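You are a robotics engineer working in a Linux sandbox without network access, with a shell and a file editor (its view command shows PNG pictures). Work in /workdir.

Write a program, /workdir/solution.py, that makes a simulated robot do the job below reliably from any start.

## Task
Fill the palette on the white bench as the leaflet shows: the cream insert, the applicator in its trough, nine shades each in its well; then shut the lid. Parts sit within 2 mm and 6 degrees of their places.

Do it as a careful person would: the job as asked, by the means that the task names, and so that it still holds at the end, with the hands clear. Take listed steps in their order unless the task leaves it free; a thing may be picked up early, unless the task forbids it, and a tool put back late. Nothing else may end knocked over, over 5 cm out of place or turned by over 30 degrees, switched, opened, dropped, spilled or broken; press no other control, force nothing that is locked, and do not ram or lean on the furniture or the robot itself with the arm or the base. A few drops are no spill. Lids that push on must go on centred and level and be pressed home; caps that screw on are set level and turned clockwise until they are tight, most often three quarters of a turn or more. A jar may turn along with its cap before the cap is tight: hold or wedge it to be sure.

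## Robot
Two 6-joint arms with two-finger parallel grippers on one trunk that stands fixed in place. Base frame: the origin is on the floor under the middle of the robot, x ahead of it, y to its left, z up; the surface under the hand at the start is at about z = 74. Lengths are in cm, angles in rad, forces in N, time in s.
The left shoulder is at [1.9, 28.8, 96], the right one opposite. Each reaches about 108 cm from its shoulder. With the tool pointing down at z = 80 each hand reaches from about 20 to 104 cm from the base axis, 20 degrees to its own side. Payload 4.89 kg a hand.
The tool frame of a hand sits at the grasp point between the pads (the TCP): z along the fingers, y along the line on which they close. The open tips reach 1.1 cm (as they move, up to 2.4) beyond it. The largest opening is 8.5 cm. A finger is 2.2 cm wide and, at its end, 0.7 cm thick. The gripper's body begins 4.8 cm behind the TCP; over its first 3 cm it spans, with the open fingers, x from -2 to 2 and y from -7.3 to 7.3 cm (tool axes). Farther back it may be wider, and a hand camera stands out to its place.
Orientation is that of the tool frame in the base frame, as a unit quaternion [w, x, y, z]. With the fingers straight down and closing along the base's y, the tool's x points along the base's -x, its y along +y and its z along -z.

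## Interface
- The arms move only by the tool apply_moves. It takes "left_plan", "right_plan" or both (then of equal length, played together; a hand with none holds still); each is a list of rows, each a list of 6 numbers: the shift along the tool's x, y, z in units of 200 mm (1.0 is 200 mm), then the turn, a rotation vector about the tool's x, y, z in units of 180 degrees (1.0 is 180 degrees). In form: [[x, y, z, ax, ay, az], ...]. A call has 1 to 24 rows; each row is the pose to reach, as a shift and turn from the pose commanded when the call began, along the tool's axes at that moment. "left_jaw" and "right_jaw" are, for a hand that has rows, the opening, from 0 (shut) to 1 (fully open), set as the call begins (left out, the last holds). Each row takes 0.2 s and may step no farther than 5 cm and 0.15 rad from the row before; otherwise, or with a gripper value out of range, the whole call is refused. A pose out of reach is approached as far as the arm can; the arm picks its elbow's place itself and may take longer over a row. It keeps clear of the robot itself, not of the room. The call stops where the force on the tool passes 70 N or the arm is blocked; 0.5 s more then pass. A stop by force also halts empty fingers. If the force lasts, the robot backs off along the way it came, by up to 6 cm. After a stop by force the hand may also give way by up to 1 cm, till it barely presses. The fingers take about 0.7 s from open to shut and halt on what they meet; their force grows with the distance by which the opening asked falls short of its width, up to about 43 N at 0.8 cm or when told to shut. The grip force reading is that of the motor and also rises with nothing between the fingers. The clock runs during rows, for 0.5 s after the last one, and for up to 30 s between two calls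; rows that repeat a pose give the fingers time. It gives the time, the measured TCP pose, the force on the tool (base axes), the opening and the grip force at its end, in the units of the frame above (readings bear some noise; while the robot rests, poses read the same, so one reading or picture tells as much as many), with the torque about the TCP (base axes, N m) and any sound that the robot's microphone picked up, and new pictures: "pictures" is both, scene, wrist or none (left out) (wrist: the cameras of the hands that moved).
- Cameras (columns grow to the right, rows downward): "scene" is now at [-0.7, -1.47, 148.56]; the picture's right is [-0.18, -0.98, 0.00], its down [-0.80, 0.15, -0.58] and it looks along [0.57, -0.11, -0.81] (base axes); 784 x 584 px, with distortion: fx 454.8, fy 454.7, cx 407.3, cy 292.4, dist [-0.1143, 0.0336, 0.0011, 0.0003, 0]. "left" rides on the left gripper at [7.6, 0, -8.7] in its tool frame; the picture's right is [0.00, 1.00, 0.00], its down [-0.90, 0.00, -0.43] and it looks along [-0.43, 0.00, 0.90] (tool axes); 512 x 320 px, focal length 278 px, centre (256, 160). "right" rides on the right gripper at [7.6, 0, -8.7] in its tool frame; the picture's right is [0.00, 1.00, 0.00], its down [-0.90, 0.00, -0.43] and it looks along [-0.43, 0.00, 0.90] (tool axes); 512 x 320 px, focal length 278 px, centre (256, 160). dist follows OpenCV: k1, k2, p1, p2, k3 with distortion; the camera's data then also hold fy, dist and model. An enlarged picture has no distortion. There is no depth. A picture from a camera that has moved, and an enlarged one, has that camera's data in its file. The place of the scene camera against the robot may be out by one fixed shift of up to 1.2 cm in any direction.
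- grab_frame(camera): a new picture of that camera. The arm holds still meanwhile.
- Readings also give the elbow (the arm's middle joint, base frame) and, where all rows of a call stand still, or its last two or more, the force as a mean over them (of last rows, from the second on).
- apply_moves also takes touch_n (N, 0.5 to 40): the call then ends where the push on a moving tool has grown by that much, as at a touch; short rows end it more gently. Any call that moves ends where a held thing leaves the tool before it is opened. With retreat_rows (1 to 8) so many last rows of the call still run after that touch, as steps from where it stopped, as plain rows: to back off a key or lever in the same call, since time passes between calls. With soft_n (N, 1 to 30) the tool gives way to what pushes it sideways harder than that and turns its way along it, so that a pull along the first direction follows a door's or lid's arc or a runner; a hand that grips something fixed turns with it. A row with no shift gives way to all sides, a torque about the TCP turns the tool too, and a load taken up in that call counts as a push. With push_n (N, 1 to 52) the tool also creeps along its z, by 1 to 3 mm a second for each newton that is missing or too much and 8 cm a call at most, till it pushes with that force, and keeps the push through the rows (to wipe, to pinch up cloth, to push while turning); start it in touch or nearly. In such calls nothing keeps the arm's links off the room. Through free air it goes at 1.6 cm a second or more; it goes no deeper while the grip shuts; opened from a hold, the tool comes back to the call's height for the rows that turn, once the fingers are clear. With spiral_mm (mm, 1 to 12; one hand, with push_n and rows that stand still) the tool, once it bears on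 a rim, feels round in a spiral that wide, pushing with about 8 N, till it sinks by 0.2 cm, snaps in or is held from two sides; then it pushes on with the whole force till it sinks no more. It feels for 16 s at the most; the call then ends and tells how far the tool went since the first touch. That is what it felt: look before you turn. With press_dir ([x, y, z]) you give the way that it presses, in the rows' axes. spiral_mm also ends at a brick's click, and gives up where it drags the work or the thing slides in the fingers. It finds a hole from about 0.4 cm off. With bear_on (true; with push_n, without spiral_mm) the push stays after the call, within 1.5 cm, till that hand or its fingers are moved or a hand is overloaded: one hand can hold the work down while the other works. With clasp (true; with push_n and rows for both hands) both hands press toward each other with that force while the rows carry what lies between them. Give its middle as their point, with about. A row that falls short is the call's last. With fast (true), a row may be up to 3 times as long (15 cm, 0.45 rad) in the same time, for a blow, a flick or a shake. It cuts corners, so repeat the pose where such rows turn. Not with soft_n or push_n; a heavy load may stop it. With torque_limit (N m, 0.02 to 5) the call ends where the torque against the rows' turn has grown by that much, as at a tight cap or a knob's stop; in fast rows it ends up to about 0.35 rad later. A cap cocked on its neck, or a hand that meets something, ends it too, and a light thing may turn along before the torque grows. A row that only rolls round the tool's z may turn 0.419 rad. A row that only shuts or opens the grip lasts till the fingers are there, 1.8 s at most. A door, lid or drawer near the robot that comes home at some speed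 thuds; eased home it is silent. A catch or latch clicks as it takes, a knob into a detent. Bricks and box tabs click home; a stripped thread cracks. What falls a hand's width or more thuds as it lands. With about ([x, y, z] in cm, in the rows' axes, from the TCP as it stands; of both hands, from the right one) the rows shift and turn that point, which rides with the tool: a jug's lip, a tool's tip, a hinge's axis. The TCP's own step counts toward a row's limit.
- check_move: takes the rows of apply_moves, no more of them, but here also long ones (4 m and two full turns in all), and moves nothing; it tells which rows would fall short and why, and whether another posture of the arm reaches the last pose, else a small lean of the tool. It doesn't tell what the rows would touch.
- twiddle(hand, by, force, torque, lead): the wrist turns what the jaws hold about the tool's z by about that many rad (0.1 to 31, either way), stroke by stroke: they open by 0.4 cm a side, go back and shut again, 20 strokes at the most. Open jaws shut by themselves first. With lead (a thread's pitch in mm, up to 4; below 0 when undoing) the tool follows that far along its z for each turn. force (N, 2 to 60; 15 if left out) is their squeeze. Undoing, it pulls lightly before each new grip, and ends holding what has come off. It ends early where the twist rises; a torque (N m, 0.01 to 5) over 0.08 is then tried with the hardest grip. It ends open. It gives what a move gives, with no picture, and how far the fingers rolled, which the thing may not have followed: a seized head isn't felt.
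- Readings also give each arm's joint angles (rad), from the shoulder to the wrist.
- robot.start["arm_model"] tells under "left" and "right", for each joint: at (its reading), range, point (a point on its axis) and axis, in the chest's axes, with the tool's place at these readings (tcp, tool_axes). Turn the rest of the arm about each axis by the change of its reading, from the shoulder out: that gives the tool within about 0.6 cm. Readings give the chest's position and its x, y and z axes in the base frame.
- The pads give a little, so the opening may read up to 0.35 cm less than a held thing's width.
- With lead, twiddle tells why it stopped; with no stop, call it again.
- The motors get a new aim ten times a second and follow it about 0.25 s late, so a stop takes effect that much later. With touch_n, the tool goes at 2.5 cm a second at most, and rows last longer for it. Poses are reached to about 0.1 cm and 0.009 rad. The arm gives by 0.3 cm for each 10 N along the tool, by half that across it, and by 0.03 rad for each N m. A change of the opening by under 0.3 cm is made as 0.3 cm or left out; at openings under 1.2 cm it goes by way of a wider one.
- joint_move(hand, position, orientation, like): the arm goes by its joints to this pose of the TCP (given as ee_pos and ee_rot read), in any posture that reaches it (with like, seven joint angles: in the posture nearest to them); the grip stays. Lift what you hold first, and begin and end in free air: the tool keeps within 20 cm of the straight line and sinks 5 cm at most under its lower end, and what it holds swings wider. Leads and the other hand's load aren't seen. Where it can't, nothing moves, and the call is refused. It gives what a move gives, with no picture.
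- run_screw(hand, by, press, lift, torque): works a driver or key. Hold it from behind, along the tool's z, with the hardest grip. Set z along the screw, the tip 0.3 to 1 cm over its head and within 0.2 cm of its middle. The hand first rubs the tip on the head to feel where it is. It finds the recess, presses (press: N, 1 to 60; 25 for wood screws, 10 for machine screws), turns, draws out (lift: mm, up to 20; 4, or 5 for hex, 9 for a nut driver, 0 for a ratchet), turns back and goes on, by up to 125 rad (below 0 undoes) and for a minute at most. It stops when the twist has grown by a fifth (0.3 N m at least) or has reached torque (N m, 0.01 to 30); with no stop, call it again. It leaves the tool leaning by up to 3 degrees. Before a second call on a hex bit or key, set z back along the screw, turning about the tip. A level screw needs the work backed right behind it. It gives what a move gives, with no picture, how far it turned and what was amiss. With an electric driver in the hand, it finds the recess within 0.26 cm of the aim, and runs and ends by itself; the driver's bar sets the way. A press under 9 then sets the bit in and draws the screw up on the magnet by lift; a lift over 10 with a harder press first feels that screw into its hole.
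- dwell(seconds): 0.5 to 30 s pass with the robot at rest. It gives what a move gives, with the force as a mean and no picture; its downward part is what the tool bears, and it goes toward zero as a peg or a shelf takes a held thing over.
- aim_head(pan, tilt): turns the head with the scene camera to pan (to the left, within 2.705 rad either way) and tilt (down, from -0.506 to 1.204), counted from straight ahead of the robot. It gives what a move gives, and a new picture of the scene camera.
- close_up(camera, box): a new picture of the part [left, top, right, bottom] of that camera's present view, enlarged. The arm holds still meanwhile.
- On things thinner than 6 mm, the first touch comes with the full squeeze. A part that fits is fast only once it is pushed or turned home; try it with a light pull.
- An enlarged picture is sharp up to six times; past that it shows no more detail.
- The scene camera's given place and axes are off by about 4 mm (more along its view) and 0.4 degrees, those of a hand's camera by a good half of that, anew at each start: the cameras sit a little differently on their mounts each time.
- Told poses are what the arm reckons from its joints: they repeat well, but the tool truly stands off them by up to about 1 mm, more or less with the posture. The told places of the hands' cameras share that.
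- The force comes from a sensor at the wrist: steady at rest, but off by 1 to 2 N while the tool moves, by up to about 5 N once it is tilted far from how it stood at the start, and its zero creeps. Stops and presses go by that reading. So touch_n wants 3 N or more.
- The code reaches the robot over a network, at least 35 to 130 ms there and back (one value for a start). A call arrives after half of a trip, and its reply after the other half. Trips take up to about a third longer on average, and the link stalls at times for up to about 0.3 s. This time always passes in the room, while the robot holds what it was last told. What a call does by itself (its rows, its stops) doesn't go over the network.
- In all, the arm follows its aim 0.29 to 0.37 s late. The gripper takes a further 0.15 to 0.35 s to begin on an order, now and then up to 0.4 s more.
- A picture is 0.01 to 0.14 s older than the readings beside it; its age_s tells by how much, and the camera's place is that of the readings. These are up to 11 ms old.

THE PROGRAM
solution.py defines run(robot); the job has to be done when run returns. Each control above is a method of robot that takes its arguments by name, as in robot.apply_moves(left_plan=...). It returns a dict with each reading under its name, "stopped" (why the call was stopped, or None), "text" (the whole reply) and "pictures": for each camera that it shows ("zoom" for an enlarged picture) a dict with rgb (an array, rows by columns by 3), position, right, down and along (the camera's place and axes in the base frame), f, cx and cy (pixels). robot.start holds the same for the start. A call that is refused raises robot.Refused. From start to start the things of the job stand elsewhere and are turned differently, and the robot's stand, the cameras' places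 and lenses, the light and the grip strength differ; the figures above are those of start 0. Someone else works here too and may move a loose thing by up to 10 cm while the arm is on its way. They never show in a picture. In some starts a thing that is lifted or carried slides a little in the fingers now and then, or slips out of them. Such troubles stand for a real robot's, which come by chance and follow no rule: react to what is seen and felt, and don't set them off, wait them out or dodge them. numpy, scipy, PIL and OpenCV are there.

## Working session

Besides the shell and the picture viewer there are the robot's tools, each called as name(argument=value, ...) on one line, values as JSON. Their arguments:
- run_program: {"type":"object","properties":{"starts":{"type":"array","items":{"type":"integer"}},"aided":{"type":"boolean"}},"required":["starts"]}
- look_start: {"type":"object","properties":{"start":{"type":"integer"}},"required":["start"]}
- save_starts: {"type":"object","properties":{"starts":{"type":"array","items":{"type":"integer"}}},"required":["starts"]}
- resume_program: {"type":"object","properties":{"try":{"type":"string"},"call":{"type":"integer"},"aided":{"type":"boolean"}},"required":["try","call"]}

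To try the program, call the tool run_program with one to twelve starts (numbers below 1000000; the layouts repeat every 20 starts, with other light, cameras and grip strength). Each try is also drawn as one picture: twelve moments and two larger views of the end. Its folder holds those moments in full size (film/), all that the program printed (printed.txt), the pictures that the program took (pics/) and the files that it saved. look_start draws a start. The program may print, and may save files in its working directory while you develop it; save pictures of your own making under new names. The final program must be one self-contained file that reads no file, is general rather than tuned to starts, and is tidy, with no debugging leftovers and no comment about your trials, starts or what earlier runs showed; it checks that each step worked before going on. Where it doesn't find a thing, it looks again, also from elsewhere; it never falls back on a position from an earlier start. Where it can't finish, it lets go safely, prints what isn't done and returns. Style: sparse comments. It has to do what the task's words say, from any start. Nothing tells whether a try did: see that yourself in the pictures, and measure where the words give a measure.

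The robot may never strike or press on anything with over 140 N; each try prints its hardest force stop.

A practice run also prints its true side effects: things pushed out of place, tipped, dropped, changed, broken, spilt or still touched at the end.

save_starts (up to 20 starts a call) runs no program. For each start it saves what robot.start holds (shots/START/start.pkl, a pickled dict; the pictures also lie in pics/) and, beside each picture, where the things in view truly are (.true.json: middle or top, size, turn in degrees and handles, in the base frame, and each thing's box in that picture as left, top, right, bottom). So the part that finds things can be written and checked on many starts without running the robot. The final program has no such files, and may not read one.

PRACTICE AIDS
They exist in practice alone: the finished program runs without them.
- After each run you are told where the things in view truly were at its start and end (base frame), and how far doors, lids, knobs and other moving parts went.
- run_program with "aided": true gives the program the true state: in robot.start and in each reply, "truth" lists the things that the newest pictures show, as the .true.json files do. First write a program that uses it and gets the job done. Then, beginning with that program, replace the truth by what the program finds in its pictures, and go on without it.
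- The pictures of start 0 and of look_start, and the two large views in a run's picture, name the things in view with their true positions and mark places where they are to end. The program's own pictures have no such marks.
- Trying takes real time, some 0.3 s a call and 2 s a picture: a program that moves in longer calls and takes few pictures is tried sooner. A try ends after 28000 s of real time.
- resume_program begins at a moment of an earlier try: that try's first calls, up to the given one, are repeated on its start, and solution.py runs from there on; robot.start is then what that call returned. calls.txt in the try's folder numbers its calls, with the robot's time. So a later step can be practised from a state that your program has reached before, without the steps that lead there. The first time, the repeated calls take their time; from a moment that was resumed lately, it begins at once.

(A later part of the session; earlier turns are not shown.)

```bash
cd /workdir && cat src/b_hand.py; cat src/d_debug.py; cat build.sh exp/resume.py exp/drop.py
```

```text
PALETTE, INSERT, APPLICATOR = Palette(), Insert(), Applicator()
PANS = [Pan(shade) for shade in WELLS]
BACKS = {pan: UpturnedPan(pan.name) for pan in PANS}


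# ---------------------------------------------------------------- hands

# A hand's pose is that of its grasp point with z up, y along the closing line and the camera toward -x.
FLIP = np.diag([-1.0, 1.0, -1.0])
FULL_OPENING, FINGER = 8.5, 0.72
GIVE = 0.03  # cm for each N along the tool


def tip_reach(width):
    return float(np.interp(width, (0, 1.7, 2.6, 3.4, 4.3, 5.1, 6.8, 8.5),
                           (2.39, 2.43, 2.39, 2.31, 2.19, 2.07, 1.66, 1.08)))


def tips_at(point, yaw, width):
    return Pose.level(point + UP * tip_reach(width), yaw)


def tip_corners(width):
    return grid((-1.1, 1.1), np.array([-1, 1]) * (width / 2 + FINGER))


def footprints(width):
    """The ground that the fingertips need."""
    across = width / 2 + np.linspace(0, FINGER + 0.2, 6)
    return grid(np.linspace(-1.25, 1.25, 13), np.r_[-across, across])


def finger_boxes(width):
    half, tip = width / 2, -tip_reach(width)
    slices = ((1.1, 0.8, 0.0, 1.6), (1.2, 1.3, 1.6, 3.2), (1.4, 2.4, 3.2, 4.4), (2.0, 3.4, 4.4, 6.5))
    return np.array([np.sort([[-x, side * (half + 0.12), tip + low], [x, side * (half + y), tip + high]], 0)
                     for side in (-1, 1) for x, y, low, high in slices])


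def hand_boxes(width):
    links = min(7.3, width / 2 + 5)
    body = [[[-2, -links, 4.1], [2, links, 7.8]], [[-4, -5, 7.8], [4, 5, 40]], [[-9.5, -4.5, 6.9], [0, 4.5, 12]]]
    return np.r_[finger_boxes(width), body]


def between(start, goal, step):
    a, b = (np.r_[pose.p, pose.yaw, pose.swing] for pose in (start, goal))
    count = int(np.ceil(max(np.linalg.norm((b - a)[:3]) / step, np.linalg.norm((b - a)[3:]) / 0.12, 1e-3)))
    return [Pose.leaning(row[:3], row[3], row[4:]) for row in np.linspace(a, b, count + 1)[1:]]


def picture_of(reply):
    return next(iter(reply["pictures"].values()))


def zoom_box(frame, camera, point, half):
    """The part of a camera's frame that shows `half` cm to all sides of the point."""
    size = np.array(frame.image.shape[1::-1], float)
    q = camera.local(point)
    extent = size / 2 * np.clip(half * frame.focal / q[2] / (size[1] / 2), 1 / 6, 1)
    middle = np.clip(frame.focal * q[:2] / q[2] + frame.centre, extent, size - extent)
    return [int(round(value)) for value in (*(middle - extent), *(middle + extent))]


class Hand:
    def __init__(self, robot, name, reply):
        self.robot, self.name, self.side = robot, name, 1 if name == "left" else -1
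        self.clicked = False
        self.read(reply)
        self.aim = self.pose
        self.frame = View(picture_of(robot.grab_frame(camera=name)))
        self.camera_seat = self.pose.inverse() @ self.frame.told
        self.white, self.mount, self.rim = None, np.zeros(6), None
        self.middles = []
        self.parked, self.travel = False, np.zeros(3)

    def read(self, reply):
        w, x, y, z = reply[self.name + "_ee_rot"]
        self.pose = Pose(reply[self.name + "_ee_pos"], Rotation.from_quat([x, y, z, w]).as_matrix() @ FLIP)
        self.width = reply[self.name + "_gripper_width"]
        self.grip = reply[self.name + "_grip_force"]
        self.lift = reply[self.name + "_contact_force"][2]
        self.stopped = reply.get("stopped")
        self.clicked |= any("heard" in line and "click" in line for line in reply.get("text", "").splitlines())

    @property
    def tips(self):
        return self.pose.p[2] - tip_reach(self.width)

    @property
    def middle(self):
        """Where along the closing line the camera has seen held things."""
        return float(np.median(self.middles)) if self.middles else 0.0

    @property
    def sides(self):
        """Three turns of the wrist that show a thing from different sides, the nearest first."""
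        return np.array([1.5, 0, -1.5]) * (1 if self.aim.yaw > 0 else -1)

    def holds(self, part):
        return abs(self.width - part.width) < 0.2 and self.grip > 5

    def play(self, poses, width=None, **options):
        """One call through these poses. Tells whether it ran to its end."""
        changes = np.array([self.aim.change_to(pose) for pose in poses])
        options[self.name + "_plan"] = np.c_[changes[:, :3] @ FLIP / 20, changes[:, 3:] @ FLIP / np.pi].tolist()
        if width is not None:
            options[self.name + "_jaw"] = float(np.clip(width / FULL_OPENING, 0, 1))
        self.read(self.robot.apply_moves(**options))
        self.parked, self.travel = False, self.pose.p - self.aim.p
        lag = poses[-1].change_to(self.pose)
        arrived = not self.stopped and np.linalg.norm(lag[:3]) < 0.6 and np.linalg.norm(lag[3:]) < 0.04
        self.aim = poses[-1].nudged(lag / 2) if arrived else self.pose
        return arrived

    def go(self, *goals, width=None, step=4.5, rest=0, **options):
        """Straight lines through the goals. Tells whether the hand got to the last."""
        poses = [pose for start, goal in zip((self.aim, *goals), goals) for pose in between(start, goal, step)]
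        poses += poses[-1:] * rest
        return all(self.play(poses[k:k + 24], width, **options) for k in range(0, len(poses), 24))

    def go_to_height(self, z, **options):
        return self.go(self.aim.at_height(z), **options)

    def lowest(self, axes, part, held):
        """How high over the grasp point the lowest corner of the fingers or a held part lies."""
        tips = tip_corners(self.width) - UP * tip_reach(self.width)
        return float((np.r_[tips, part.corners(held)] @ axes[2]).min())

    def set_jaw(self, width):
        self.play([self.aim] * 3, width)

    def pinch(self, width):
        """Grips with the fingertips pressed on the ground, which keeps them from climbing a thin part's sides."""
        for jaw in (None, width):
            self.play([self.aim] * 5, jaw, push_n=15)
        self.aim = self.pose.moved(-GIVE * self.lift * UP)
        self.go(self.pose, rest=1)

    def ease_jaw(self, start, end):
        """Moves the fingers in their least steps, as a long stroke would jolt what they touch."""
        for width in np.linspace(start, end, max(1, int(abs(end - start) / 0.31)) + 1)[1:]:
            self.set_jaw(width)

    def feel_to(self, goal, step=0.1):
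        """Moves the hand gently. Tells whether it met something on the way."""
        self.go(goal, step=step, touch_n=3)
        return bool(self.stopped)

    def feel_down_to(self, z, step=0.1):
        return self.feel_to(self.aim.at_height(z), step)

    def lift_off(self):
        self.go(self.aim.moved(0.6 * UP), step=0.12)

    def settle(self, goal, leeway=0.05):
        """Works the joints' friction out with small shakes until the hand stands on the goal."""
        for _ in range(7):
            error = self.pose.change_to(goal)
            if np.hypot(*error[:2]) < 0.022 and abs(error[2]) < leeway and abs(error[5]) < 0.004:
                return
            target = self.aim.nudged(0.7 * error)
            shakes = ((-0.15, 0.15, 0.1), (0.1, -0.1, 0), (-0.05, 0.05, 0), (0, 0, 0), (0, 0, 0))
            if not self.go(*[target.advanced(shake) for shake in shakes]):
                return

    def look_at_load(self, part):
        return self.look(self.pose([-0.6, 0, -2.4]), max(3.0, part.half[0] * 1.1))

    def look(self, point=None, half=None):
        if point is None:
            reply = self.robot.grab_frame(camera=self.name)
        else:
            box = zoom_box(self.frame, self.pose @ self.camera_seat, point, half)
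            reply = self.robot.close_up(camera=self.name, box=box)
        return View(picture_of(reply), self.white, self.mount, self.pose, finger_boxes(self.width))


# ======== development only
import pickle, functools, time, traceback
np.set_printoptions(suppress=True, linewidth=200, precision=3)
LOG = []; TRUE = {}; OUT = open('trace.txt', 'w'); STATE = dict(calls=0, depth=0)
def _f(v):
    if isinstance(v, Pose): return '<%.2f %.2f %.2f y%.1f t%.3f>' % (*v.p, np.degrees(v.yaw), v.tilt)
    if isinstance(v, (Part, Hand)): return v.name
    if isinstance(v, View): return 'V%s' % getattr(v, 'n', '')
    if isinstance(v, (tuple, list)): return '(' + ' '.join(map(_f, v)) + ')'
    if isinstance(v, (float, np.floating)): return '%.2f' % v
    if isinstance(v, np.ndarray): return str(v.round(3)) if v.size < 8 else 'arr'
    if isinstance(v, (Job, Outline)): return ''
    return str(v)
def note(*a):
    print('[%d]' % STATE['calls'] + ' ' * STATE['depth'], *map(_f, a), file=OUT, flush=True)
def _wrap(owner, name, before=False):
    raw = owner.__dict__[name] if isinstance(owner, type) else owner[name]
    static = isinstance(raw, staticmethod); fn = raw.__func__ if static else raw
    def w(*a, **k):
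        if before: note('>', name, *a)
        STATE['depth'] += 1
        try: r = fn(*a, **k)
        finally: STATE['depth'] -= 1
        note('<', name, *(() if before else a), '->', r); return r
    if isinstance(owner, type): setattr(owner, name, staticmethod(w) if static else w)
    else: owner[name] = w
for n in 'fill search look_around sweep survey prepare make_room slide_palette shove_home locate roll_home slide_home swing_lid go_over lies_there turn_over take_over track_down'.split(): _wrap(Job, n, True)
for n in 'measure measure_palette touch_front on_perch grip in_hand find_place check is_seated press_lid route put_in'.split(): _wrap(Job, n)
_wrap(globals(), 'fit'); _wrap(globals(), 'calibrate'); _wrap(Hand, 'feel_to'); _wrap(Part, 'spot')
_init = View.__init__
def _vinit(self, picture, white=None, mount=np.zeros(6), tool=None, boxes=None):
    _init(self, picture, white, mount, tool, boxes); self.n = len(LOG)
    LOG.append(dict(pic=dict(picture, rgb=cv2.imencode('.png', picture['rgb'])[1]), white=white, mount=mount, tool=tool and (tool.p, tool.R), boxes=boxes))
View.__init__ = _vinit
def true_of(part):
    key = {'insert': 'well insert'}.get(part.name, part.name)
    for n, o in TRUE.items():
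        if key in n: return o
_ih = Job.in_hand
def _in(self, hand, view, part, held, spread):
    r = _ih(self, hand, view, part, held, spread); o = true_of(part)
    if o and part in PANS and spread is SLID:
        ins = true_of(INSERT); yaw = self.palette.yaw
        well = Pose.level(ins['centre'], yaw)(WELLS[part.name])
        note('AIM', hand, part, ((np.array(o['centre']) - well) @ hand.pose.R)[:2], 'tips', hand.tips - hand.rim)
    if o: note('TRUE held', part.name, hand.pose.local(np.array(o['centre']) - UP * sum(part.heights) / 2), 'tilt', o['tilt'], 'est', r)
    return r
Job.in_hand = _in
_settle = Hand.settle
def _s(self, goal, *a):
    c = STATE['calls']; _settle(self, goal, *a); note('settle', STATE['calls'] - c, self.pose.change_to(goal))
Hand.settle = _s
_jaw = Hand.set_jaw
def _j(self, w):
    _jaw(self, w); note('jaw', w, '->', self.width, self.grip, 'lift', self.lift, self.pose)
Hand.set_jaw = _j
_take = Hand.pinch
def _t(self, w):
    _take(self, w); note('pinch', w, self.width, self.grip, 'lift', self.lift, self.pose)
Hand.pinch = _t
class Spy:
    def __init__(s, r): s.r = r; s.start = r.start; s.Refused = r.Refused
    def __getattr__(s, n):
        def call(**k):
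            r = getattr(s.r, n)(**k); STATE['calls'] += 1
            for o in r.get('truth', []): TRUE[o['name']] = o
            h = [l for l in r.get('text', '').splitlines() if 'heard' in l or 'short' in l]
            if h or (r.get('stopped') and 'touch_n' not in k): note('!!', (r.get('stopped') or '')[:110], *[x[:150] for x in h])
            return r
        return call
def _errors():
    pal = TRUE['papaya palette']; ins = true_of(INSERT); out = []
    yaw = np.radians(ins['yaw'] + wrap(pal['yaw'] - ins['yaw'], 90) / 2 + 90 * round((pal['yaw'] - ins['yaw']) / 90))
    F = Pose.level(pal['centre'], yaw)
    for part in [INSERT, APPLICATOR] + PANS:
        o = true_of(part); want = [0, TROUGH_Y, 0.1] if part is APPLICATOR else WELLS.get(part.name, 0) + np.array([0, POCKET_Y, 0.3])
        e = F.local(np.array(o['centre'])) - want
        out.append('%s %.2f%s' % (part.name[:4], np.hypot(*e[:2]), '' if abs(e[2]) < 0.05 else ' z%+.1f' % e[2]))
    return ' '.join(out) + ' pal %s %s' % (pal['centre'][:2], pal['yaw'])
def _end(robot):
    r = robot.grab_frame(camera='scene')
    if 'truth' in r:
        for o in r['truth']: TRUE[o['name']] = o
        note('END', _errors())
_sl = Job.shut_lid
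def _shut(self):
    if TRUE: note('BEFORE LID', _errors())
    _sl(self)
Job.shut_lid = _shut
_run = run
def run(robot):
    try: _run(Spy(robot))
    except Exception: print(traceback.format_exc()[-900:])
    try: _end(robot)
    except Exception as e: note('END failed', e)
    pickle.dump(LOG, open('views.pkl', 'wb'))
#!/bin/bash
# ./build.sh [extra files...]   or  ./build.sh final
cd /workdir
if [ "$1" = final ]; then cat src/a_vision.py src/b_hand.py src/c_job.py > solution.py
else cat src/a_vision.py src/b_hand.py src/c_job.py src/d_debug.py "$@" > solution.py; fi
python3 -m py_compile solution.py && wc -l solution.py

# ======== resume injection
_jinit = Job.__init__
def _ji(self, robot):
    _jinit(self, robot); self.placed = set(PARTS[:DONE])
Job.__init__ = _ji
_survey = Job.survey
def _sv(self, parts, pan=0.0):
    r = _survey(self, [p for p in parts if p not in self.placed], pan)
    if len(parts) > 3:
        for name, xy in KNOWN.items(): self.seen[name] = Pose.level([*xy, 75.5], 0)
    return r
Job.survey = _sv

# ======== drop injection
_carry = Job.carry; _dropped = set(); RNG = []
def _dcarry(self, hand, part, held, goal):
    if not RNG: RNG.append(np.random.default_rng(int(self.robot.start['left_ee_pos'][0] * 1000) + SEED))
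    rng = RNG[0]
    if part in _dropped or rng.random() > CHANCE:
        _dropped.add(part)
        return _carry(self, hand, part, held, goal)
    _dropped.add(part)
    stops = self.route(hand, goal, np.r_[hand_boxes(hand.width), part.boxes(held)])
    poses = [p for a, b in zip([hand.aim, *stops], stops) for p in between(a, b, 3)]
    k = int(rng.integers(0, len(poses)))
    for j in range(0, k, 24): hand.play(poses[j:min(k, j + 24)])
    rest = poses[k:k + 3]
    hand.play(rest + rest[-1:] * 2, part.width + 0.35); travel = hand.travel
    for o in self.robot.grab_frame(camera='scene').get('truth', []): TRUE[o['name']] = o
    o = true_of(part); c = np.array(o['centre'])
    note('DROP', part.name, '%d/%d' % (k, len(poses)), 'at', c, 'tilt', o.get('tilt'), 'pal', self.palette.local(c)[:2].round(1), 'hand', hand.pose)
    return False
Job.carry = _dcarry
SEED, CHANCE = 1, 0.6
```

```bash
cd /workdir && python3 sm.py 066 | head -60; cat tr.sh; grep -n "make_room\|slide_palette\| grip \|measure_palette\|locate" runs/066_start169/trace.txt | sed -n 1,140p | cut -c1-170
```

```text
066_start160 l inse:g[LOST@48]+ appl:g+ ivor:g+ peac:g+ lemo:g+ pink:g+ cora:g+ mari:g+ lila:g+ berr:g+ coco:g+ OVER:++++++++-+++ LID:{heard: click@472}+
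      END inse 0.06 appl 0.03 ivor 0.01 peac 0.15 lemo 0.19 pink 0.07 cora 0.06 mari 0.10 lila 0.05 berr 0.01 coco 0.12 pal [47.9, -8.3] -127.0
066_start161 ll inse:tg+ appl:g+ ivor:g+ peac:g+ lemo:DDg+ OVER:++++-+ pink:g+ cora:g+ mari:g+ lila:g+ berr:SDg-P+ OVER:++++-+-+++-++ coco:g+ OVER:++++-+++++++ LID:{heard: click@604}+
      END inse 0.03 appl 0.02 ivor 0.06 peac 0.14 lemo 0.07 pink 0.13 cora 0.08 mari 0.05 lila 0.02 berr 0.13 coco 0.06 pal [53.0, -7.5] 168.0
066_start162 l inse:g+ appl:g+ ivor:g+ peac:g+ lemo:g+ pink:g+ cora:g+ mari:g+ lila:g+ berr:g+ coco:g+ OVER:+?+++-+-+++-+++ LID:{heard: click@497}+
      END inse 0.06 appl 0.10 ivor 0.15 peac 0.11 lemo 0.14 pink 0.06 cora 0.06 mari 0.17 lila 0.10 berr 0.11 coco 0.08 pal [70.0, -5.7] -154.0
066_start163 ll inse:g+ appl:g+ ivor:g+ peac:g+ lemo:g+ pink:SlWDg+ OVER:+++++-+ cora:g+ mari:g-P+ OVER:+++++-+++ lila:g+ berr:g+ coco:g+ OVER:+++++-++++++ LID:{heard: click@599}+
      END inse 0.10 appl 0.11 ivor 0.19 peac 0.17 lemo 0.24 pink 0.04 cora 0.16 mari 0.06 lila 0.10 berr 0.10 coco 0.12 pal [49.9, -2.2] -11.0
066_start164 l inse:g+ appl:g+ ivor:g+ peac:g+ lemo:g+ pink:g+ cora:g+ mari:g+ lila:g+ berr:g+ coco:g+ OVER:++++-+++++++ LID:{heard: click@469}+
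      END inse 0.12 appl 0.16 ivor 0.14 peac 0.06 lemo 0.04 pink 0.16 cora 0.12 mari 0.14 lila 0.08 berr 0.09 coco 0.20 pal [47.6, -8.8] -90.0
066_start165 l inse:g-g+ OVER:+ appl:g+ ivor:g+ peac:g+ lemo:g+ pink:g+ cora:g+ mari:g+ lila:g+ berr:g+ coco:g+ OVER:+--L-R++++++-+-++-+ OVER:++++-+++-+-+++ LID:{heard: click@618}+
      END inse 0.04 appl 0.14 ivor 0.10 peac 0.04 lemo 0.09 pink 0.03 cora 0.09 mari 0.08 lila 0.05 berr 0.11 coco 0.13 pal [65.8, -12.9] 77.0
066_start166 l inse:g+ appl:g+ ivor:g+ peac:g+ lemo:g+ pink:g-P+ OVER:++++++ cora:g+ mari:g+ lila:g+ berr:g+ coco:g+ OVER:++++++++-+++ LID:{heard: click@553}+
      END inse 0.14 appl 0.11 ivor 0.10 peac 0.20 lemo 0.15 pink 0.14 cora 0.14 mari 0.25 lila 0.07 berr 0.08 coco 0.16 pal [50.4, -3.2] -86.0
066_start167  inse:g[LOST@35]+ OVER:+ appl:g+ ivor:g+ peac:g+ lemo:g+ pink:g+ cora:g+ mari:g+ lila:g+ berr:g+ coco:g+ OVER:++++-+++-+-+++ LID:{heard: click@446}+
      END inse 0.03 appl 0.15 ivor 0.05 peac 0.05 lemo 0.06 pink 0.12 cora 0.08 mari 0.11 lila 0.04 berr 0.13 coco 0.10 pal [58.0, -12.7] 60.0
066_start168 l inse:g+ appl:g+ ivor:g+ peac:g+ lemo:g+ pink:g+ cora:g+ mari:g+ lila:g+ berr:g+ coco:g-P-P+ OVER:++++++++-+++ LID:{heard: click@515}+
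      END inse 0.04 appl 0.08 ivor 0.11 peac 0.07 lemo 0.05 pink 0.05 cora 0.08 mari 0.01 lila 0.05 berr 0.17 coco 0.05 pal [67.5, 3.2] -117.0
066_start169  inse:g+ appl:g+ ivor:g+ peac:g+ lemo:g+ pink:DDDADg+ OVER:++++-+-+ cora:g+ mari:g+ lila:g[LOST@411]G!G!G!DDDDG!Dg+ OVER:+++++-++++ berr:Ag+ coco:g+ OVER:+++++-+++-+++ OVER:++++++++-+++ LID:{heard: click@737}+
      END inse 0.08 appl 0.04 ivor 0.09 peac 0.07 lemo 0.07 pink 0.05 cora 0.08 mari 0.06 lila 0.11 berr 0.15 coco 0.08 pal [54.7, -14.5] -3.0
066_start170 l inse:g+ appl:g+ ivor:g+ peac:g+ lemo:g+ pink:g+ cora:g+ mari:g+ lila:g+ berr:g+ coco:g+ OVER:+?++++++++++ LID:{heard: click@460}+
      END inse 0.10 appl 0.06 ivor 0.06 peac 0.07 lemo 0.15 pink 0.05 cora 0.12 mari 0.15 lila 0.09 berr 0.12 coco 0.07 pal [59.6, 4.8] 112.0
066_start171 lll inse:g+ appl:g+ ivor:g+ peac:g+ lemo:g-P+ OVER:++++-+ pink:g+ cora:g+ mari:g+ lila:g+ berr:g+ coco:g+ OVER:++++-+++-++++ LID:{heard: click@484}+
      END inse 0.05 appl 0.11 ivor 0.12 peac 0.05 lemo 0.01 pink 0.08 cora 0.19 mari 0.10 lila 0.04 berr 0.09 coco 0.13 pal [67.8, -15.3] 143.0
#!/bin/bash
# tr.sh run from to [all]
if [ -z "$4" ]; then F='< fit|< spot'; else F='^$'; fi
grep -Ev "$F" runs/$1/trace.txt | awk -F'[][]' -v a=${2:-0} -v b=${3:-9999} '$2>=a && $2<=b' | sed 's/   */ /g; s/ t0.000//g' | cut -c1-${W:-170}
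43:[10]   < measure_palette  right -> V6
56:[23]  > locate  right insert -1.57 False
59:[25]  < locate -> (V11)
70:[33]  < grip  right insert <62.01 -35.40 75.58 y-1.6 t0.001> <62.01 -35.40 77.15 y88.4 t0.000> True -> <-0.01 0.11 -1.57 y-0.1 t0.006>
98:[63]   < measure_palette  left -> V20
111:[76]  > locate  left applicator -1.54 False
114:[78]  < locate -> (V25)
125:[85]  < grip  left applicator <61.50 15.91 75.65 y91.8 t0.000> <61.50 15.91 77.55 y-88.2 t0.000> True -> <0.03 0.06 -1.91 y-0.1 t0.011>
159:[115]  > locate  left ivory 0.00 False
162:[117]  < locate -> (V36)
173:[124]  < grip  left ivory <45.62 22.21 75.68 y2.0 t0.000> <45.62 22.11 77.53 y2.0 t0.000> True -> <0.00 0.11 -1.82 y-0.4 t0.020>
204:[146]  > locate  right peach 0.00 False
207:[148]  < locate -> (V45)
218:[155]  < grip  right peach <52.69 -35.04 75.62 y-0.0 t0.000> <52.69 -35.11 77.47 y-0.0 t0.000> True -> <0.04 0.03 -1.86 y-0.0 t0.006>
249:[177]  > locate  right lemon 0.00 False
252:[179]  < locate -> (V54)
263:[186]  < grip  right lemon <46.88 -28.10 75.62 y-1.7 t0.000> <46.88 -28.12 77.47 y-1.7 t0.000> True -> <-0.03 0.03 -1.85 y0.1 t0.013>
301:[212]  > make_room  left <function Job.pick.<locals>.<lambda> at 0x7fb2ac4780e0> 0
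302:[212]   > slide_palette  left [-0.727 -3.219  0.   ] 0.20
305:[214]    < measure_palette  left -> V64
310:[223]    < measure_palette  left -> V65
311:[223]   < slide_palette -> None
312:[223]  < make_room -> None
313:[223]  > make_room  left <function Job.pick.<locals>.<lambda> at 0x7fb2ac4780e0> 1
314:[223]   > slide_palette  left [ 1.675 -0.66   0.   ] 0.28
317:[225]    < measure_palette  left -> V66
322:[234]    < measure_palette  left -> V67
323:[234]   < slide_palette -> None
324:[234]  < make_room -> None
325:[234]  > make_room  left <function Job.pick.<locals>.<lambda> at 0x7fb2ac4780e0> 2
326:[234]   > slide_palette  left [ 0.639 -1.132  0.   ] 0.36
329:[236]    < measure_palette  left -> V68
334:[245]    < measure_palette  left -> V69
335:[245]   < slide_palette -> None
336:[245]  < make_room -> None
337:[245]  > locate  left pink -1.57 True
357:[251]  < locate -> ()
363:[253]  > make_room  left <function Job.pick.<locals>.<lambda> at 0x7fb2ac4780e0> 3
364:[253]   > slide_palette  left [-0.334 -1.256  0.   ] 0.44
367:[255]    < measure_palette  left -> V74
372:[264]    < measure_palette  left -> V75
373:[264]   < slide_palette -> None
374:[264]  < make_room -> None
375:[264]  > locate  left pink -1.57 True
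395:[270]  < locate -> (V76 V77 V78)
406:[278]  < grip  left pink <52.16 8.76 75.68 y1.8 t0.000> <52.03 8.75 77.53 y-88.2 t0.000> True -> <-0.04 0.13 -1.87 y-0.3 t0.010>
508:[319]  > locate  left coral 0.00 False
511:[321]  < locate -> (V96)
522:[328]  < grip  left coral <45.87 15.42 75.68 y-0.0 t0.000> <45.87 15.30 77.53 y-0.0 t0.000> True -> <0.02 0.12 -1.88 y-0.0 t0.009>
560:[363]  > locate  right marigold 0.00 False
563:[365]  < locate -> (V106)
574:[372]  < grip  right marigold <46.51 -42.23 75.62 y-2.1 t0.000> <46.51 -42.24 77.47 y-2.1 t0.000> True -> <-0.00 0.02 -1.88 y-0.3 t0.011>
605:[399]  > locate  left lilac 0.00 False
608:[401]  < locate -> (V115)
619:[408]  < grip  left lilac <51.61 22.45 75.68 y1.8 t0.000> <51.62 22.32 77.53 y1.8 t0.000> True -> <-0.01 0.13 -1.86 y-0.4 t0.012>
624:[413]  > locate  left lilac -0.12 True
650:[420]  < locate -> (V118 V119 V120)
656:[425]  < grip  left lilac <43.23 -0.09 74.37 y4.3 t0.029> <42.15 -0.30 76.22 y4.3 t0.000> True -> None
657:[425]  > locate  left lilac 0.07 True
680:[433]  < locate -> (V122 V123 V124)
686:[438]  < grip  left lilac <43.23 -0.09 74.38 y4.3 t0.030> <44.34 -0.14 76.23 y4.3 t0.000> True -> None
687:[438]  > locate  left lilac 0.07 True
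710:[446]  < locate -> (V126 V127 V128)
716:[451]  < grip  left lilac <43.23 -0.10 74.36 y4.3 t0.028> <43.24 -0.23 76.21 y4.3 t0.000> True -> None
717:[451]  > locate  left lilac 0.08 True
740:[459]  < locate -> (V130 V131 V132)
741:[459]  > make_room  left <function Job.pick.<locals>.<lambda> at 0x7fb29ba65080> 0
742:[459]   > slide_palette  left [-0.581 -3.958 -0.   ] 0.20
745:[461]    < measure_palette  left -> V133
750:[470]    < measure_palette  left -> V134
751:[470]   < slide_palette -> None
752:[470]  < make_room -> None
753:[470]  > locate  left lilac 0.00 True
776:[476]  < locate -> (V135 V136 V137)
777:[476]  > make_room  left <function Job.pick.<locals>.<lambda> at 0x7fb29b9d84a0> 1
778:[476]   > slide_palette  left [ 4.756 -0.651  0.   ] 0.28
781:[478]    < measure_palette  left -> V138
786:[487]    < measure_palette  left -> V139
787:[487]   < slide_palette -> None
788:[487]  < make_room -> None
789:[487]  > locate  left lilac 0.08 True
812:[493]  < locate -> (V140 V141 V142)
813:[493]  > make_room  left <function Job.pick.<locals>.<lambda> at 0x7fb29ba66980> 2
814:[493]   > slide_palette  left [ 1.996 -1.963  0.   ] 0.36
817:[495]    < measure_palette  left -> V143
822:[504]    < measure_palette  left -> V144
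823:[504]   < slide_palette -> None
824:[504]  < make_room -> None
825:[504]  > locate  left lilac 0.08 True
848:[510]  < locate -> (V145 V146 V147)
849:[510]  > make_room  left <function Job.pick.<locals>.<lambda> at 0x7fb29ba50040> 3
850:[510]   > slide_palette  left [-0.009 -1.3    0.   ] 0.44
853:[512]    < measure_palette  left -> V148
858:[521]    < measure_palette  left -> V149
859:[521]   < slide_palette -> None
860:[521]  < make_room -> None
861:[521]  > locate  left lilac 0.08 True
884:[527]  < locate -> (V150 V151 V152)
890:[533]  < grip  left lilac <43.26 -0.11 74.34 y4.5 t0.030> <43.08 0.48 76.19 y-85.5 t0.000> False -> None
891:[533]  > locate  left lilac 0.08 True
914:[541]  < locate -> (V154 V155 V156)
915:[541]  > make_room  left <function Job.pick.<locals>.<lambda> at 0x7fb29b9db2e0> 4
916:[541]   > slide_palette  left [ 1.296 -0.104  0.   ] 0.50
919:[543]    < measure_palette  left -> V157
924:[552]    < measure_palette  left -> V158
925:[552]   < slide_palette -> None
926:[552]  < make_room -> None
927:[552]  > locate  left lilac 0.08 True
950:[558]  < locate -> (V159 V160 V161)
960:[566]  < grip  left lilac <43.25 -0.12 74.38 y4.5 t0.031> <43.20 -1.22 76.23 y-85.5 t0.000> False -> <-1.12 0.13 -2.02 y-0.9 t0.031>
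1057:[601]  > locate  right berry -1.57 False
1066:[610]  < locate -> ()
1072:[612]  > locate  right berry 0.00 False
1075:[614]  < locate -> (V181)
1086:[621]  < grip  right berry <53.44 -34.55 75.62 y-0.0 t0.000> <53.44 -34.56 77.47 y-0.0 t0.000> True -> <-0.01 0.01 -1.84 y-0.0 t0.010>
1124:[651]  > locate  left cocoa 0.00 False
1127:[653]  < locate -> (V191)
1138:[660]  < grip  left cocoa <46.12 8.61 75.68 y-0.0 t0.000> <46.12 8.48 77.53 y-0.0 t0.000> True -> <0.04 0.13 -1.85 y-0.0 t0.003>
1259:[707] > slide_palette  right [-2.636  5.981 -0.   ]
1262:[709]  < measure_palette  right -> V209
1267:[718]  < measure_palette  right -> V210
1268:[718] < slide_palette -> None
1351:[733] < measure_palette  left -> V217
```

```bash
cd /workdir && ls runs/066_start169 | head -20; grep -n "^[A-Z_, ]* = " src/a_vision.py; cat chk.py; cat r057.txt | head -3; cat vw.py
```

```text
calls.txt
film
film.png
pics
printed.txt
solution.py
trace.txt
views.pkl
12:UP = np.array([0.0, 0.0, 1.0])
13:QUARTER = np.pi / 2
14:BENCH = 74.0
15:NO_BOXES = np.empty((0, 2, 3))
18:LEAFLET = [["ivory", "peach", "lemon"], ["pink", "coral", "marigold"], ["lilac", "berry", "cocoa"]]
21:SHADES = {
34:PALETTE_HALF = (6.2, 7.25)
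35:PALETTE_HEIGHT = 1.2
36:POCKET_Y, POCKET_HALF, POCKET_DEPTH = 1.05, 5.5, 0.48
37:TROUGH_Y, TROUGH_HALF = -5.75, 0.8
38:HINGE_Y, LID_LENGTH, LID_OPEN, LID_SHUT_HEIGHT = 7.2, 14.5, np.radians(140), 0.4
39:INSERT_HALF, INSERT_THICK, WELL_HALF, PITCH = 5.45, 0.3, 1.36, 3.4
40:PAN_HALF, POWDER_HALF, LABEL_RADIUS, PAN_THICK = 1.3, 1.245, 0.95, 0.35
41:STICK_RADIUS, HANDLE_HALF, FERRULE_END, STICK_HALF = 0.35, 2.62, 3.63, 5.05
42:WELLS = {shade: np.array([(column - 1) * PITCH, (1 - row) * PITCH, 0.0])
226:SAMPLES = 9
227:EDGE_SWELL = 0.015
423:RING = np.array([points[0] for points, _, _ in circle(1, 0, 24)])
import sys, numpy as np
W = [(-3.4,4.45),(0,4.45),(3.4,4.45),(-3.4,1.05),(0,1.05),(3.4,1.05),(-3.4,-2.35),(0,-2.35),(3.4,-2.35)]
want = np.array([(0,1.05)] + W + [(0,-5.75)])
names = 'ins ivo pea lem pin cor mar lil ber coc app'.split()
for line in open(sys.argv[1]):
    start, *v = line.split(); v = np.array(v, float); pal, yaw, pts = v[:2], v[2], v[3:].reshape(-1, 2)
    best = None
    for dy in np.linspace(-.5, .5, 11):
        for dx in (-.05, 0, .05):
            for dz in (-.05, 0, .05):
                a = np.radians(yaw + dy); R = np.array([[np.cos(a), -np.sin(a)], [np.sin(a), np.cos(a)]])
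                e = np.hypot(*((pts - pal - [dx, dz]) @ R - want).T)
                if dy == dx == dz == 0 or (abs(dy) < 1e-9 and dx == dz == 0): raw = e
                if best is None or (e ** 2).sum() < (best ** 2).sum(): best = e
    print(start, 'as printed: worst %s %.2f' % (names[raw.argmax()], raw.max()), '| palette pose within its rounding: worst %s %.2f, app %.2f' % (names[best.argmax()], best.max(), best[-1]))
200 48.3 -7.7 -127 49.1 -8.3 53.8 -7.7 51.8 -10.3 49.7 -13.0 51.1 -5.6 49.0 -8.3 47.1 -11.0 48.5 -3.4 46.3 -6.2 44.4 -8.9 43.6 -4.2
201 42.4 -5.2 -164 42.7 -6.2 46.9 -8.6 43.6 -9.5 40.3 -10.3 46.0 -5.2 42.6 -6.1 39.3 -7.0 45.0 -2.0 41.8 -2.8 38.6 -3.9 40.7 0.4
202 70.0 -5.7 -154 70.5 -6.7 74.9 -8.2 72.0 -9.7 68.9 -11.2 73.4 -5.2 70.4 -6.6 67.4 -8.2 72.0 -2.2 69.0 -3.6 65.9 -5.1 67.4 -0.5
import sys, pickle, cv2, numpy as np
from PIL import Image, ImageDraw
def show(run, ids, out='/tmp/v.png', cols=3, scale=1.0):
    L = pickle.load(open(f'{run}/views.pkl','rb'))
    ims=[]
    for i in ids:
        im=Image.fromarray(cv2.imdecode(L[i]['pic']['rgb'],1))
        k=512*scale/im.width
        im=im.resize((int(im.width*k),int(im.height*k)),Image.LANCZOS)
        ImageDraw.Draw(im).text((3,3),f'V{i}',fill=(0,255,0)); ims.append(im)
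    w=max(i.width for i in ims); h=max(i.height for i in ims)
    W=Image.new('RGB',(w*cols,h*((len(ims)+cols-1)//cols)))
    for k,i in enumerate(ims): W.paste(i,((k%cols)*w,(k//cols)*h))
    W.save(out)
if __name__=='__main__':
    import glob
    run=glob.glob('runs/'+sys.argv[1]+'*')[0] if '_' not in sys.argv[1] else 'runs/'+sys.argv[1]
    show(run,[int(a) for a in sys.argv[4:]],cols=int(sys.argv[2]),scale=float(sys.argv[3]))
```

```bash
cd /workdir && sed -n 330,613p src/a_vision.py
```

```text
def fit(views, outline, guess, spread, reach=0.3, slack=0.03):
    """Refines a pose on the edges in the views, whose cameras may stand off by `slack`.

    Gives the pose with the share of edges that agree.
    """
    slacks = [slack] * (2 * len(views)) if len(views) > 1 else []

    def poses(values):
        pose = guess.nudged(values[:6])
        return [pose.moved([x, y, 0]) for x, y in values[7:].reshape(-1, 2)] or [pose]

    def misfits(values):
        return [t.misfit(pose, swell=values[6]) for t, pose in zip(traces, poses(values))]

    change = np.zeros(7 + len(slacks))
    for distance, leeway in ((reach, 8), (reach * 0.7, 4), (0.12, 2), (0.1, 1.5)):
        traces = [trace(view, pose, outline, max(distance, 3 / view.density(pose.p)))
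                  for view, pose in zip(views, poses(change))]
        change = solve(lambda values: np.concatenate(misfits(values)), (*spread, EDGE_SWELL, *slacks), change, leeway)
    agreeing = [t.normals[np.abs(misfit) < 2.5] for t, misfit in zip(traces, misfits(change))]
    normals = np.concatenate(agreeing)[:, :2]
    pinned = np.linalg.eigvalsh(normals.T @ normals)[0] > 1.5
    return guess.nudged(change[:6]), len(normals) / sum(t.sought for t in traces) if pinned else 0.0


def calibrate(views, outline, guess):
    """Finds the camera's true seat on the hand from views of one level outline at a known height."""
    traces = []
    for view, start in views:
        pose, _ = fit([view], outline, start, (0.3, 0.3, 0.4, 0.01, 0.01, 0.03), 0.4)
        traces.append(trace(view, pose, outline, max(0.1, 3 / view.density(pose.p))))

    def misfit(values):
        pose = guess.nudged(np.r_[values[6:8], 0, 0, 0, values[8]])
        return np.concatenate([t.misfit(pose, t.view.told.nudged(values[:6])) for t in traces])

    values = np.zeros(9)
    for leeway in (20, 4, 1.5):
        values = solve(misfit, (0.3, 0.3, 0.3, 0.006, 0.006, 0.006, 1, 1, 0.1), values, leeway)
    share = np.sum(np.abs(misfit(values)) < 2.5) / max(1, sum(t.sought for t in traces))
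    return values[:6], guess.nudged(np.r_[values[6:8], 0, 0, 0, values[8]]), share


# ---------------------------------------------------------------- searching a picture

def candidates(view, outline, centre, radius, turns, density, count):
    """Poses near `centre` at which the picture's edges run along the outline, best first."""
    size = np.abs(outline.points).max() * np.sqrt(2)
    cells = fft.next_fast_len(int(2 * (radius + size) * density) + 2)
    axis = (np.arange(cells) - cells // 2) / density
    points = centre + np.stack([*np.meshgrid(axis, axis, indexing="ij"), np.zeros((cells, cells))], -1)
    plan = np.log(view.colours(points, 0.5 * view.density(centre) / density) + 12)
    plan = cv2.GaussianBlur(plan, (0, 0), 0.8)
    slope = np.gradient(plan, axis=0) + 1j * np.gradient(plan, axis=1)
    grey = slope.mean(-1, keepdims=True)
    slope = np.concatenate([2 * (slope - grey), grey], -1)
    seen = cv2.resize(view.shows(points[::2, ::2]).astype(np.float32), (cells, cells))
    field = (slope ** 2).sum(-1) / ((np.abs(slope) ** 2).sum(-1) + 0.03 ** 2)
    spectrum = fft.fft2((field * seen).astype(np.complex64))
    edges = outline.points.reshape(-1, 3)
    ahead = edges + 0.01 * np.cross(UP, outline.normals.reshape(-1, 3))
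    plane, scores = Pose.level(centre, 0), []
    for turn in turns:
        places, next_places = (view.on_plane(view.pixels(centre + a @ turn.T), plane) @ [density, density * 1j, 0]
                               for a in (edges, ahead))
        template = np.zeros((cells, cells), np.complex64)
        at = np.round(places.real).astype(int) % cells, np.round(places.imag).astype(int) % cells
        np.add.at(template, at, -np.exp(2j * np.angle(next_places - places)) / len(places))
        scores.append(fft.ifft2(spectrum * fft.fft2(template).conj()).real)
    scores = np.array(scores) * (np.abs(points - centre).max(-1) <= radius)
    peaks = np.argwhere((scores > 0.2) & (scores == ndimage.maximum_filter(scores, (3, 5, 5), mode="wrap")))
    peaks = sorted(map(tuple, peaks), key=lambda peak: -scores[peak])[:count]
    return [(float(scores[peak]), Pose(points[peak[1:]], turns[peak[0]])) for peak in peaks]


def share_of(colours, hue, hue_range, low, high=1.01):
    if len(colours) == 0:
        return 0.0
    hues, saturations = hue_saturation(colours)
    hue_fits = (np.abs(wrap(hues - hue, 360)) < hue_range) | (saturations < 0.16)
    return float(np.mean(hue_fits & (saturations >= low) & (saturations < high)))


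def tray_around(view, points):
    """The brightness at the points if they lie on a dark tray, else None."""
    colours = view.visible_colours(points)
    if len(colours) < len(points) / 3:
        return None
    colour = np.median(colours, 0)
    return colour.mean() if colour.mean() < 0.65 * view.brightest and np.ptp(colour) < 0.25 * colour.max() else None


RING = np.array([points[0] for points, _, _ in circle(1, 0, 24)])


def shows_label(view, pose):
    """Whether there is a white disc on grey metal, as on a pan's back."""
    label, metal = pose(RING * (LABEL_RADIUS - 0.17)), pose(RING * (LABEL_RADIUS + 0.17))
    shown = view.shows(label) & view.shows(metal)
    label, metal = view.colours(label)[shown], view.colours(metal)[shown]
    plain = np.all([np.ptp(colours, axis=1) < 0.3 * colours.max(1) for colours in (label, metal)], 0)
    return np.sum(plain & (metal.mean(1) < 0.85 * label.mean(1))) > max(10, 0.75 * shown.sum())


class Part:
    """What can be searched for: an outline, the turns at which it repeats and a test of its colours.

    A part's frame lies on its top (the applicator's on its axis). `perch` is that frame's height over the
    palette's rim while the part rests in its tray, `depth` how far below the frame the fingertips take it,
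    `bite` how far at the least, `shifts` how far off its middle they may, and `agreement` the share of its
    edges that a true find shows.
    """

    leans, bite = (0.15, 0.3), 0.24

    def spot(self, view, centre, radius, avoid=(), leaning=False):
        """The best match in the picture as (score, pose), or None."""
        key = (id(self.outline), *centre, radius, leaning)
        if key not in view.searches:
            swings = [lean * np.array([np.cos(a), np.sin(a), 0]) for lean in self.leans
                      for a in np.linspace(0, 2 * np.pi, int(4 + 10 * lean), endpoint=False)] if leaning else [0 * UP]
            turns = [spin(swing) @ spin(UP * k * self.period / self.turns)
                     for swing in swings if not leaning or view.faces(Pose(centre, spin(swing)))
                     for k in range(self.turns)]
            view.searches[key] = candidates(view, self.outline, centre, radius, turns, self.density, 150)
        rated = [(score * self.likeness(view, pose), pose) for score, pose in view.searches[key]
                 if all(apart(pose.p, place) > 1.5 for place in avoid)]
        best = max(rated, key=lambda match: match[0], default=(0, None))
        return best if best[0] > self.least else None

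    @property
    def held_outline(self):
        return self.outline

    def upright(self, pose):
        """The pose without any turn that the part's shape doesn't show."""
        return pose

    def leans_much(self, pose):
        return pose.tilt * self.half[0] > 0.2

    @property
    def blocks(self):
        """The middle and half size of each solid piece."""
        return [((0, 0), self.half)]

    def corners(self, pose):
        return np.array([pose(list(itertools.product((x - a, x + a), (y - b, y + b), self.heights)))
                         for (x, y), (a, b) in self.blocks]).reshape(-1, 3)

    def boxes(self, pose):
        corners = self.corners(pose).reshape(-1, 8, 3)
        return np.stack([corners.min(1) - 0.1, corners.max(1) + 0.1], 1)


class Palette(Part):
    name, period, turns, density, least = "palette", 2 * np.pi, 90, 3.5, 0.35
    half, agreement = PALETTE_HALF, 0.6
    outline = Outline(edge((-5.9, -7.25), (5.9, -7.25), (0, -1), PALETTE_HEIGHT, 1.3)
                      + edge((-6.2, -6.9), (-6.2, 6.5), (-1, 0), PALETTE_HEIGHT, 1.3)
                      + edge((6.2, -6.9), (6.2, 6.5), (1, 0), PALETTE_HEIGHT, 1.3)
                      + rectangle((0, POCKET_Y), (POCKET_HALF, POCKET_HALF), -1, POCKET_DEPTH, 1.3, 0.4)
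                      + rectangle((0, TROUGH_Y), (POCKET_HALF, TROUGH_HALF), -1, 0.8, 1.3, 0.4),
                      orange_ends)

    def rim_share(self, view, pose):
        rim = np.r_[grid((-5.85, 5.85), np.linspace(-6.5, 6.5, 14)), grid(np.linspace(-5, 5, 11), (-6.9, -4.7, 6.9))]
        return share_of(view.visible_colours(pose(rim)), 24, 13, 0.5)

    def likeness(self, view, pose):
        trough = grid(np.linspace(-5, 5, 11), TROUGH_Y + np.linspace(-0.6, 0.6, 7))
        green = share_of(view.visible_colours(pose(trough)), 110, 50, 0.25)
        shown = view.shows(pose(self.outline.points[:, 0])).mean()
        return self.rim_share(view, pose) * min(1.0, 0.58 + green / 0.25) / max(0.6, shown)


def well_edges(middles, piece):
    return [part for middle in middles
            for part in rectangle(middle, (WELL_HALF, WELL_HALF), -1, INSERT_THICK, piece)]


class Insert(Part):
    name, period, turns, density, least = "insert", QUARTER, 30, 6, 0.3
    half, heights = (INSERT_HALF, INSERT_HALF), (-INSERT_THICK, 0.0)
    width, opening, squeeze, loose, depth, perch = 2 * (PITCH - WELL_HALF), 4.8, 3.65, 4.5, 0.65, 0.4
    bite, shifts, agreement = 0.38, (0.0, -PITCH, PITCH), 0.65
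    outline = Outline(well_edges(WELLS.values(), 0.8) + rectangle((0, 0), (INSERT_HALF,) * 2, 1, INSERT_THICK, 1.3),
                      cream_ends)
    ribs = PITCH * np.array([-1.5, -0.5, 0.5, 1.5])
    blocks = [(np.roll([rib, 0], k), np.roll([PITCH / 2 - WELL_HALF, INSERT_HALF], k)) for rib in ribs for k in (0, 1)]

    def likeness(self, view, pose):
        along = np.linspace(-5, 5, 9)
        colours = view.visible_colours(pose(np.r_[grid(self.ribs, along), grid(along, self.ribs)]))
        return share_of(colours, 40, 25, 0.0, 0.5)


class Applicator(Part):
    name, period, turns, density, least = "applicator", np.pi, 45, 8, 0.3
    half, heights = (STICK_HALF, STICK_RADIUS), (-STICK_RADIUS, STICK_RADIUS)
    width, opening, squeeze, loose, depth, perch = 2 * STICK_RADIUS, 2.0, 0.3, 1.3, 0.5, 0.42
    shifts, agreement = (0.0, -1.3, 1.3), 0.55
    pieces = [piece for side in (-1, 1) for piece in
              edge((-2.4, side * STICK_RADIUS), (2.4, side * STICK_RADIUS), (0, side), 0, 0.6)
              + edge((side * HANDLE_HALF, -0.12), (side * HANDLE_HALF, 0.12), (side, 0), 0, 0.12, 0.34)
              + edge((side * FERRULE_END, -0.12), (side * FERRULE_END, 0.12), (side, 0), 0, 0.12, 0.28)]
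    outline, on_dark = Outline(pieces, colour_changes), Outline(pieces, cream_ends)

    def upright(self, pose):
        x, y, z = pose.R[:, 0]
        return Pose(pose.p, spin(UP * np.arctan2(y, x)) @ spin([0, -np.arcsin(z), 0]))

    def likeness(self, view, pose):
        handle, *ends = (view.visible_colours(pose(grid(xs, (-0.1, 0, 0.1)) + 0.2 * UP)) for xs in (
            np.linspace(-2.2, 2.2, 9), (-3.3, -3.1, -2.9), (2.9, 3.1, 3.3), (-4.6, -4.3, -4.0), (4.0, 4.3, 4.6)))
        if min(len(colours) for colours in (handle, *ends)) == 0:
            return 0.0
        copper = min(share_of(ferrule, 28, 16, 0.25) for ferrule in ends[:2])
        dark = max(np.median(tip) for tip in ends[2:]) < 0.45 * np.median(handle)
        on_tray = tray_around(view, pose(grid(np.linspace(-2, 2, 5), (-1.6, 1.6)))) is not None
        return dark * share_of(handle, 40, 25, 0.0, 0.45) * min(1.0, 3 * copper) * (1.0 if on_tray else 0.7)


class Pan(Part):
    density, least, leans, agreement = 10, 0.4, (0.3, 0.55, 0.8, 1.05), 0.82
    half, heights = (PAN_HALF, PAN_HALF), (-PAN_THICK, 0.0)
    width, opening, squeeze, loose, depth, perch = 2 * PAN_HALF, 3.4, 2.2, 2.68, 0.54, 0.45
    outlines = {"square": Outline(rectangle((0, 0), (POWDER_HALF,) * 2, 1, 0, 0.5), tint_changes),
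                "round": Outline(circle(POWDER_HALF, 0, 16), tint_changes)}
    pale = Outline(rectangle((0, 0), ((POWDER_HALF + PAN_HALF) / 2,) * 2, 1, 0, 0.5), colour_changes)

    def __init__(self, name):
        self.name = name
        self.shape, self.hue, self.hue_range, self.saturation, self.over_tray = SHADES[name]
        self.outline = self.pale if name == "ivory" else self.outlines[self.shape]
        self.period, self.turns = (QUARTER, 12) if self.shape == "square" else (0.0, 1)
        self.shifts = (0.0, -0.6, 0.6, -1.1, 1.1) if self.shape == "square" else (0.0, -0.5, 0.5)

    @property
    def held_outline(self):
        return self.outlines[self.shape]

    def powder(self, view, pose):
        """The colour that shows there if it is this shade's, else None."""
        colours = view.visible_colours(pose(grid(*[np.linspace(-0.65, 0.65, 5)] * 2)))
        if len(colours) < 10:
            return None
        colour = np.median(colours, 0)
        return colour if share_of(colour[None], self.hue, self.hue_range, *self.saturation) else None

    def likeness(self, view, pose):
        colour = self.powder(view, pose)
        if colour is None:
            return 0.0
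        around = pose(self.outline.points[:, 0] + self.outline.normals[:, 0] * 0.45)
        if self.name == "ivory" and colour.max() < 0.8 * np.median(view.colours(around).max(-1)):
            return 0.0
        if shows_label(view, pose):
            return 0.0
        tray = tray_around(view, pose(self.outline.points[:, 0] * 1.9))
        if tray is None:
            return 0.7
        return float(self.over_tray[0] < colour.max() / tray < self.over_tray[1])


class UpturnedPan(Pan):
    """A pan that lies face down."""

    agreement, label = 0.65, circle(LABEL_RADIUS, 0, 16)
    outlines = {"square": Outline(label + rectangle((0, 0), Pan.half, 1, PAN_THICK, 0.7), colour_changes),
                "round": Outline(label + circle(PAN_HALF, PAN_THICK, 8), colour_changes)}

    def __init__(self, name):
        super().__init__(name)
        self.outline = self.held_outline

    def likeness(self, view, pose):
        if not shows_label(view, pose):
            return 0.0
        # The trays' posts are round and plain too, but bear no print.
        margin = view.colours(pose(RING * (LABEL_RADIUS - 0.17))).mean(1)
        middle = view.colours(pose(grid(*[np.linspace(-0.4, 0.4, 11)] * 2))).mean(1)
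        return float(np.percentile(middle, 10) < 0.9 * np.percentile(margin, 30))
```

```bash
cd /workdir && python3 vw.py 066_start169 3 1.0 64 118 119 120 122 134 && python3 - <<'E'
from PIL import Image
im=Image.open('/workdir/runs/066_start169/film.png'); print(im.size)
E
W=200 ./tr.sh 066_start169 405 460 | head -70
```

```text
(1280, 1000)
[406] < feel_to left <51.62 22.32 77.53 y1.8> -> False
[407] jaw 2.20 -> 2.57 17.60 lift -0.10 <51.61 22.33 77.54 y1.9>
[408] < in_hand left V117 lilac <0.01 0.13 -1.86 y0.0> (0.07 0.06 0.01 0.00 0.01 0.02) -> <-0.01 0.13 -1.86 y-0.4 t0.012>
[408] TRUE held lilac [-0.011 -0.03 -1.865] tilt 0 est <-0.01 0.13 -1.86 y-0.4 t0.012>
[408] < grip left lilac <51.61 22.45 75.68 y1.8> <51.62 22.32 77.53 y1.8> True -> <-0.01 0.13 -1.86 y-0.4 t0.012>
[409] < route left <48.43 -15.73 79.02 y-8.0> arr -> (<45.53 13.49 79.02 y1.9> <42.48 -7.29 79.02 y-8.0> <48.43 -15.73 79.02 y-8.0>)
[411] !! stopped in row 8 (left hand): the held thing left the tool; the commanded pose is now the measured one
[411] < put_in left lilac <-0.01 0.13 -1.86 y-0.4 t0.012> -> None
[413] jaw 3.40 -> 3.44 0.10 lift -0.20 <42.72 -5.32 79.63 y-7.1>
[413] > locate left lilac -0.12 True
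[420] < measure lilac (V118 V119 V120) (<43.21 -0.11 74.53 y0.0> <43.21 0.14 75.13 y0.0> <43.20 0.40 75.73 y0.0> <43.21 -0.01 74.53 y7.5 t0.300> <43.21 0.24 75.13 y7.5 t0.300> <43.20 0.49 75.73 y7.5 t
[420] < locate -> (V118 V119 V120)
[423] < measure lilac (V118 V119 V120 V121) (<43.23 -0.10 74.37 y4.5 t0.043>) -> (<43.23 -0.09 74.37 y4.3 t0.029> 0.92)
[423] < on_perch left lilac V121 <43.23 -0.09 74.37 y4.3 t0.029> -> <43.23 -0.09 74.37 y4.3 t0.029>
[425] < feel_to left <42.15 -0.30 76.22 y4.3> -> True
[425] < grip left lilac <43.23 -0.09 74.37 y4.3 t0.029> <42.15 -0.30 76.22 y4.3> True -> None
[425] > locate left lilac 0.07 True
[433] < measure lilac (V122 V123 V124) (<43.26 -0.50 74.53 y0.0> <43.24 -0.75 75.13 y0.0> <43.21 -0.99 75.73 y0.0> <43.26 -0.30 74.53 y0.0 t0.300> <43.24 -0.55 75.13 y0.0 t0.300> <43.21 -0.80 75.73 y0
[433] < locate -> (V122 V123 V124)
[436] < measure lilac (V122 V123 V124 V125) (<43.22 -0.10 74.39 y4.6 t0.039>) -> (<43.23 -0.09 74.38 y4.3 t0.030> 0.94)
[436] < on_perch left lilac V125 <43.23 -0.09 74.38 y4.3 t0.030> -> <43.23 -0.09 74.38 y4.3 t0.030>
[438] < feel_to left <44.34 -0.14 76.23 y4.3> -> True
[438] < grip left lilac <43.23 -0.09 74.38 y4.3 t0.030> <44.34 -0.14 76.23 y4.3> True -> None
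[438] > locate left lilac 0.07 True
[446] < measure lilac (V126 V127 V128) (<43.26 -0.30 74.53 y0.0> <43.24 -0.55 75.13 y0.0> <43.21 -0.80 75.73 y0.0> <43.26 -0.30 74.53 y0.0 t0.300> <43.24 -0.55 75.13 y0.0 t0.300> <43.21 -0.80 75.73 y0
[446] < locate -> (V126 V127 V128)
[449] < measure lilac (V126 V127 V128 V129) (<43.23 -0.11 74.36 y4.6 t0.041>) -> (<43.23 -0.10 74.36 y4.3 t0.028> 0.94)
[449] < on_perch left lilac V129 <43.23 -0.10 74.36 y4.3 t0.028> -> <43.23 -0.10 74.36 y4.3 t0.028>
[451] < feel_to left <43.24 -0.23 76.21 y4.3> -> True
[451] < grip left lilac <43.23 -0.10 74.36 y4.3 t0.028> <43.24 -0.23 76.21 y4.3> True -> None
[451] > locate left lilac 0.08 True
[459] < measure lilac (V130 V131 V132) (<43.26 -0.51 74.53 y0.0> <43.24 -0.75 75.13 y0.0> <43.21 -1.00 75.73 y0.0> <43.26 -0.30 74.53 y0.0 t0.300> <43.24 -0.55 75.13 y0.0 t0.300> <43.21 -0.80 75.73 y0
[459] < locate -> (V130 V131 V132)
[459] > make_room left <function Job.pick.<locals>.<lambda> at 0x7fb29ba65080> 0
[459] > slide_palette left [-0.581 -3.958 -0. ] 0.20
```

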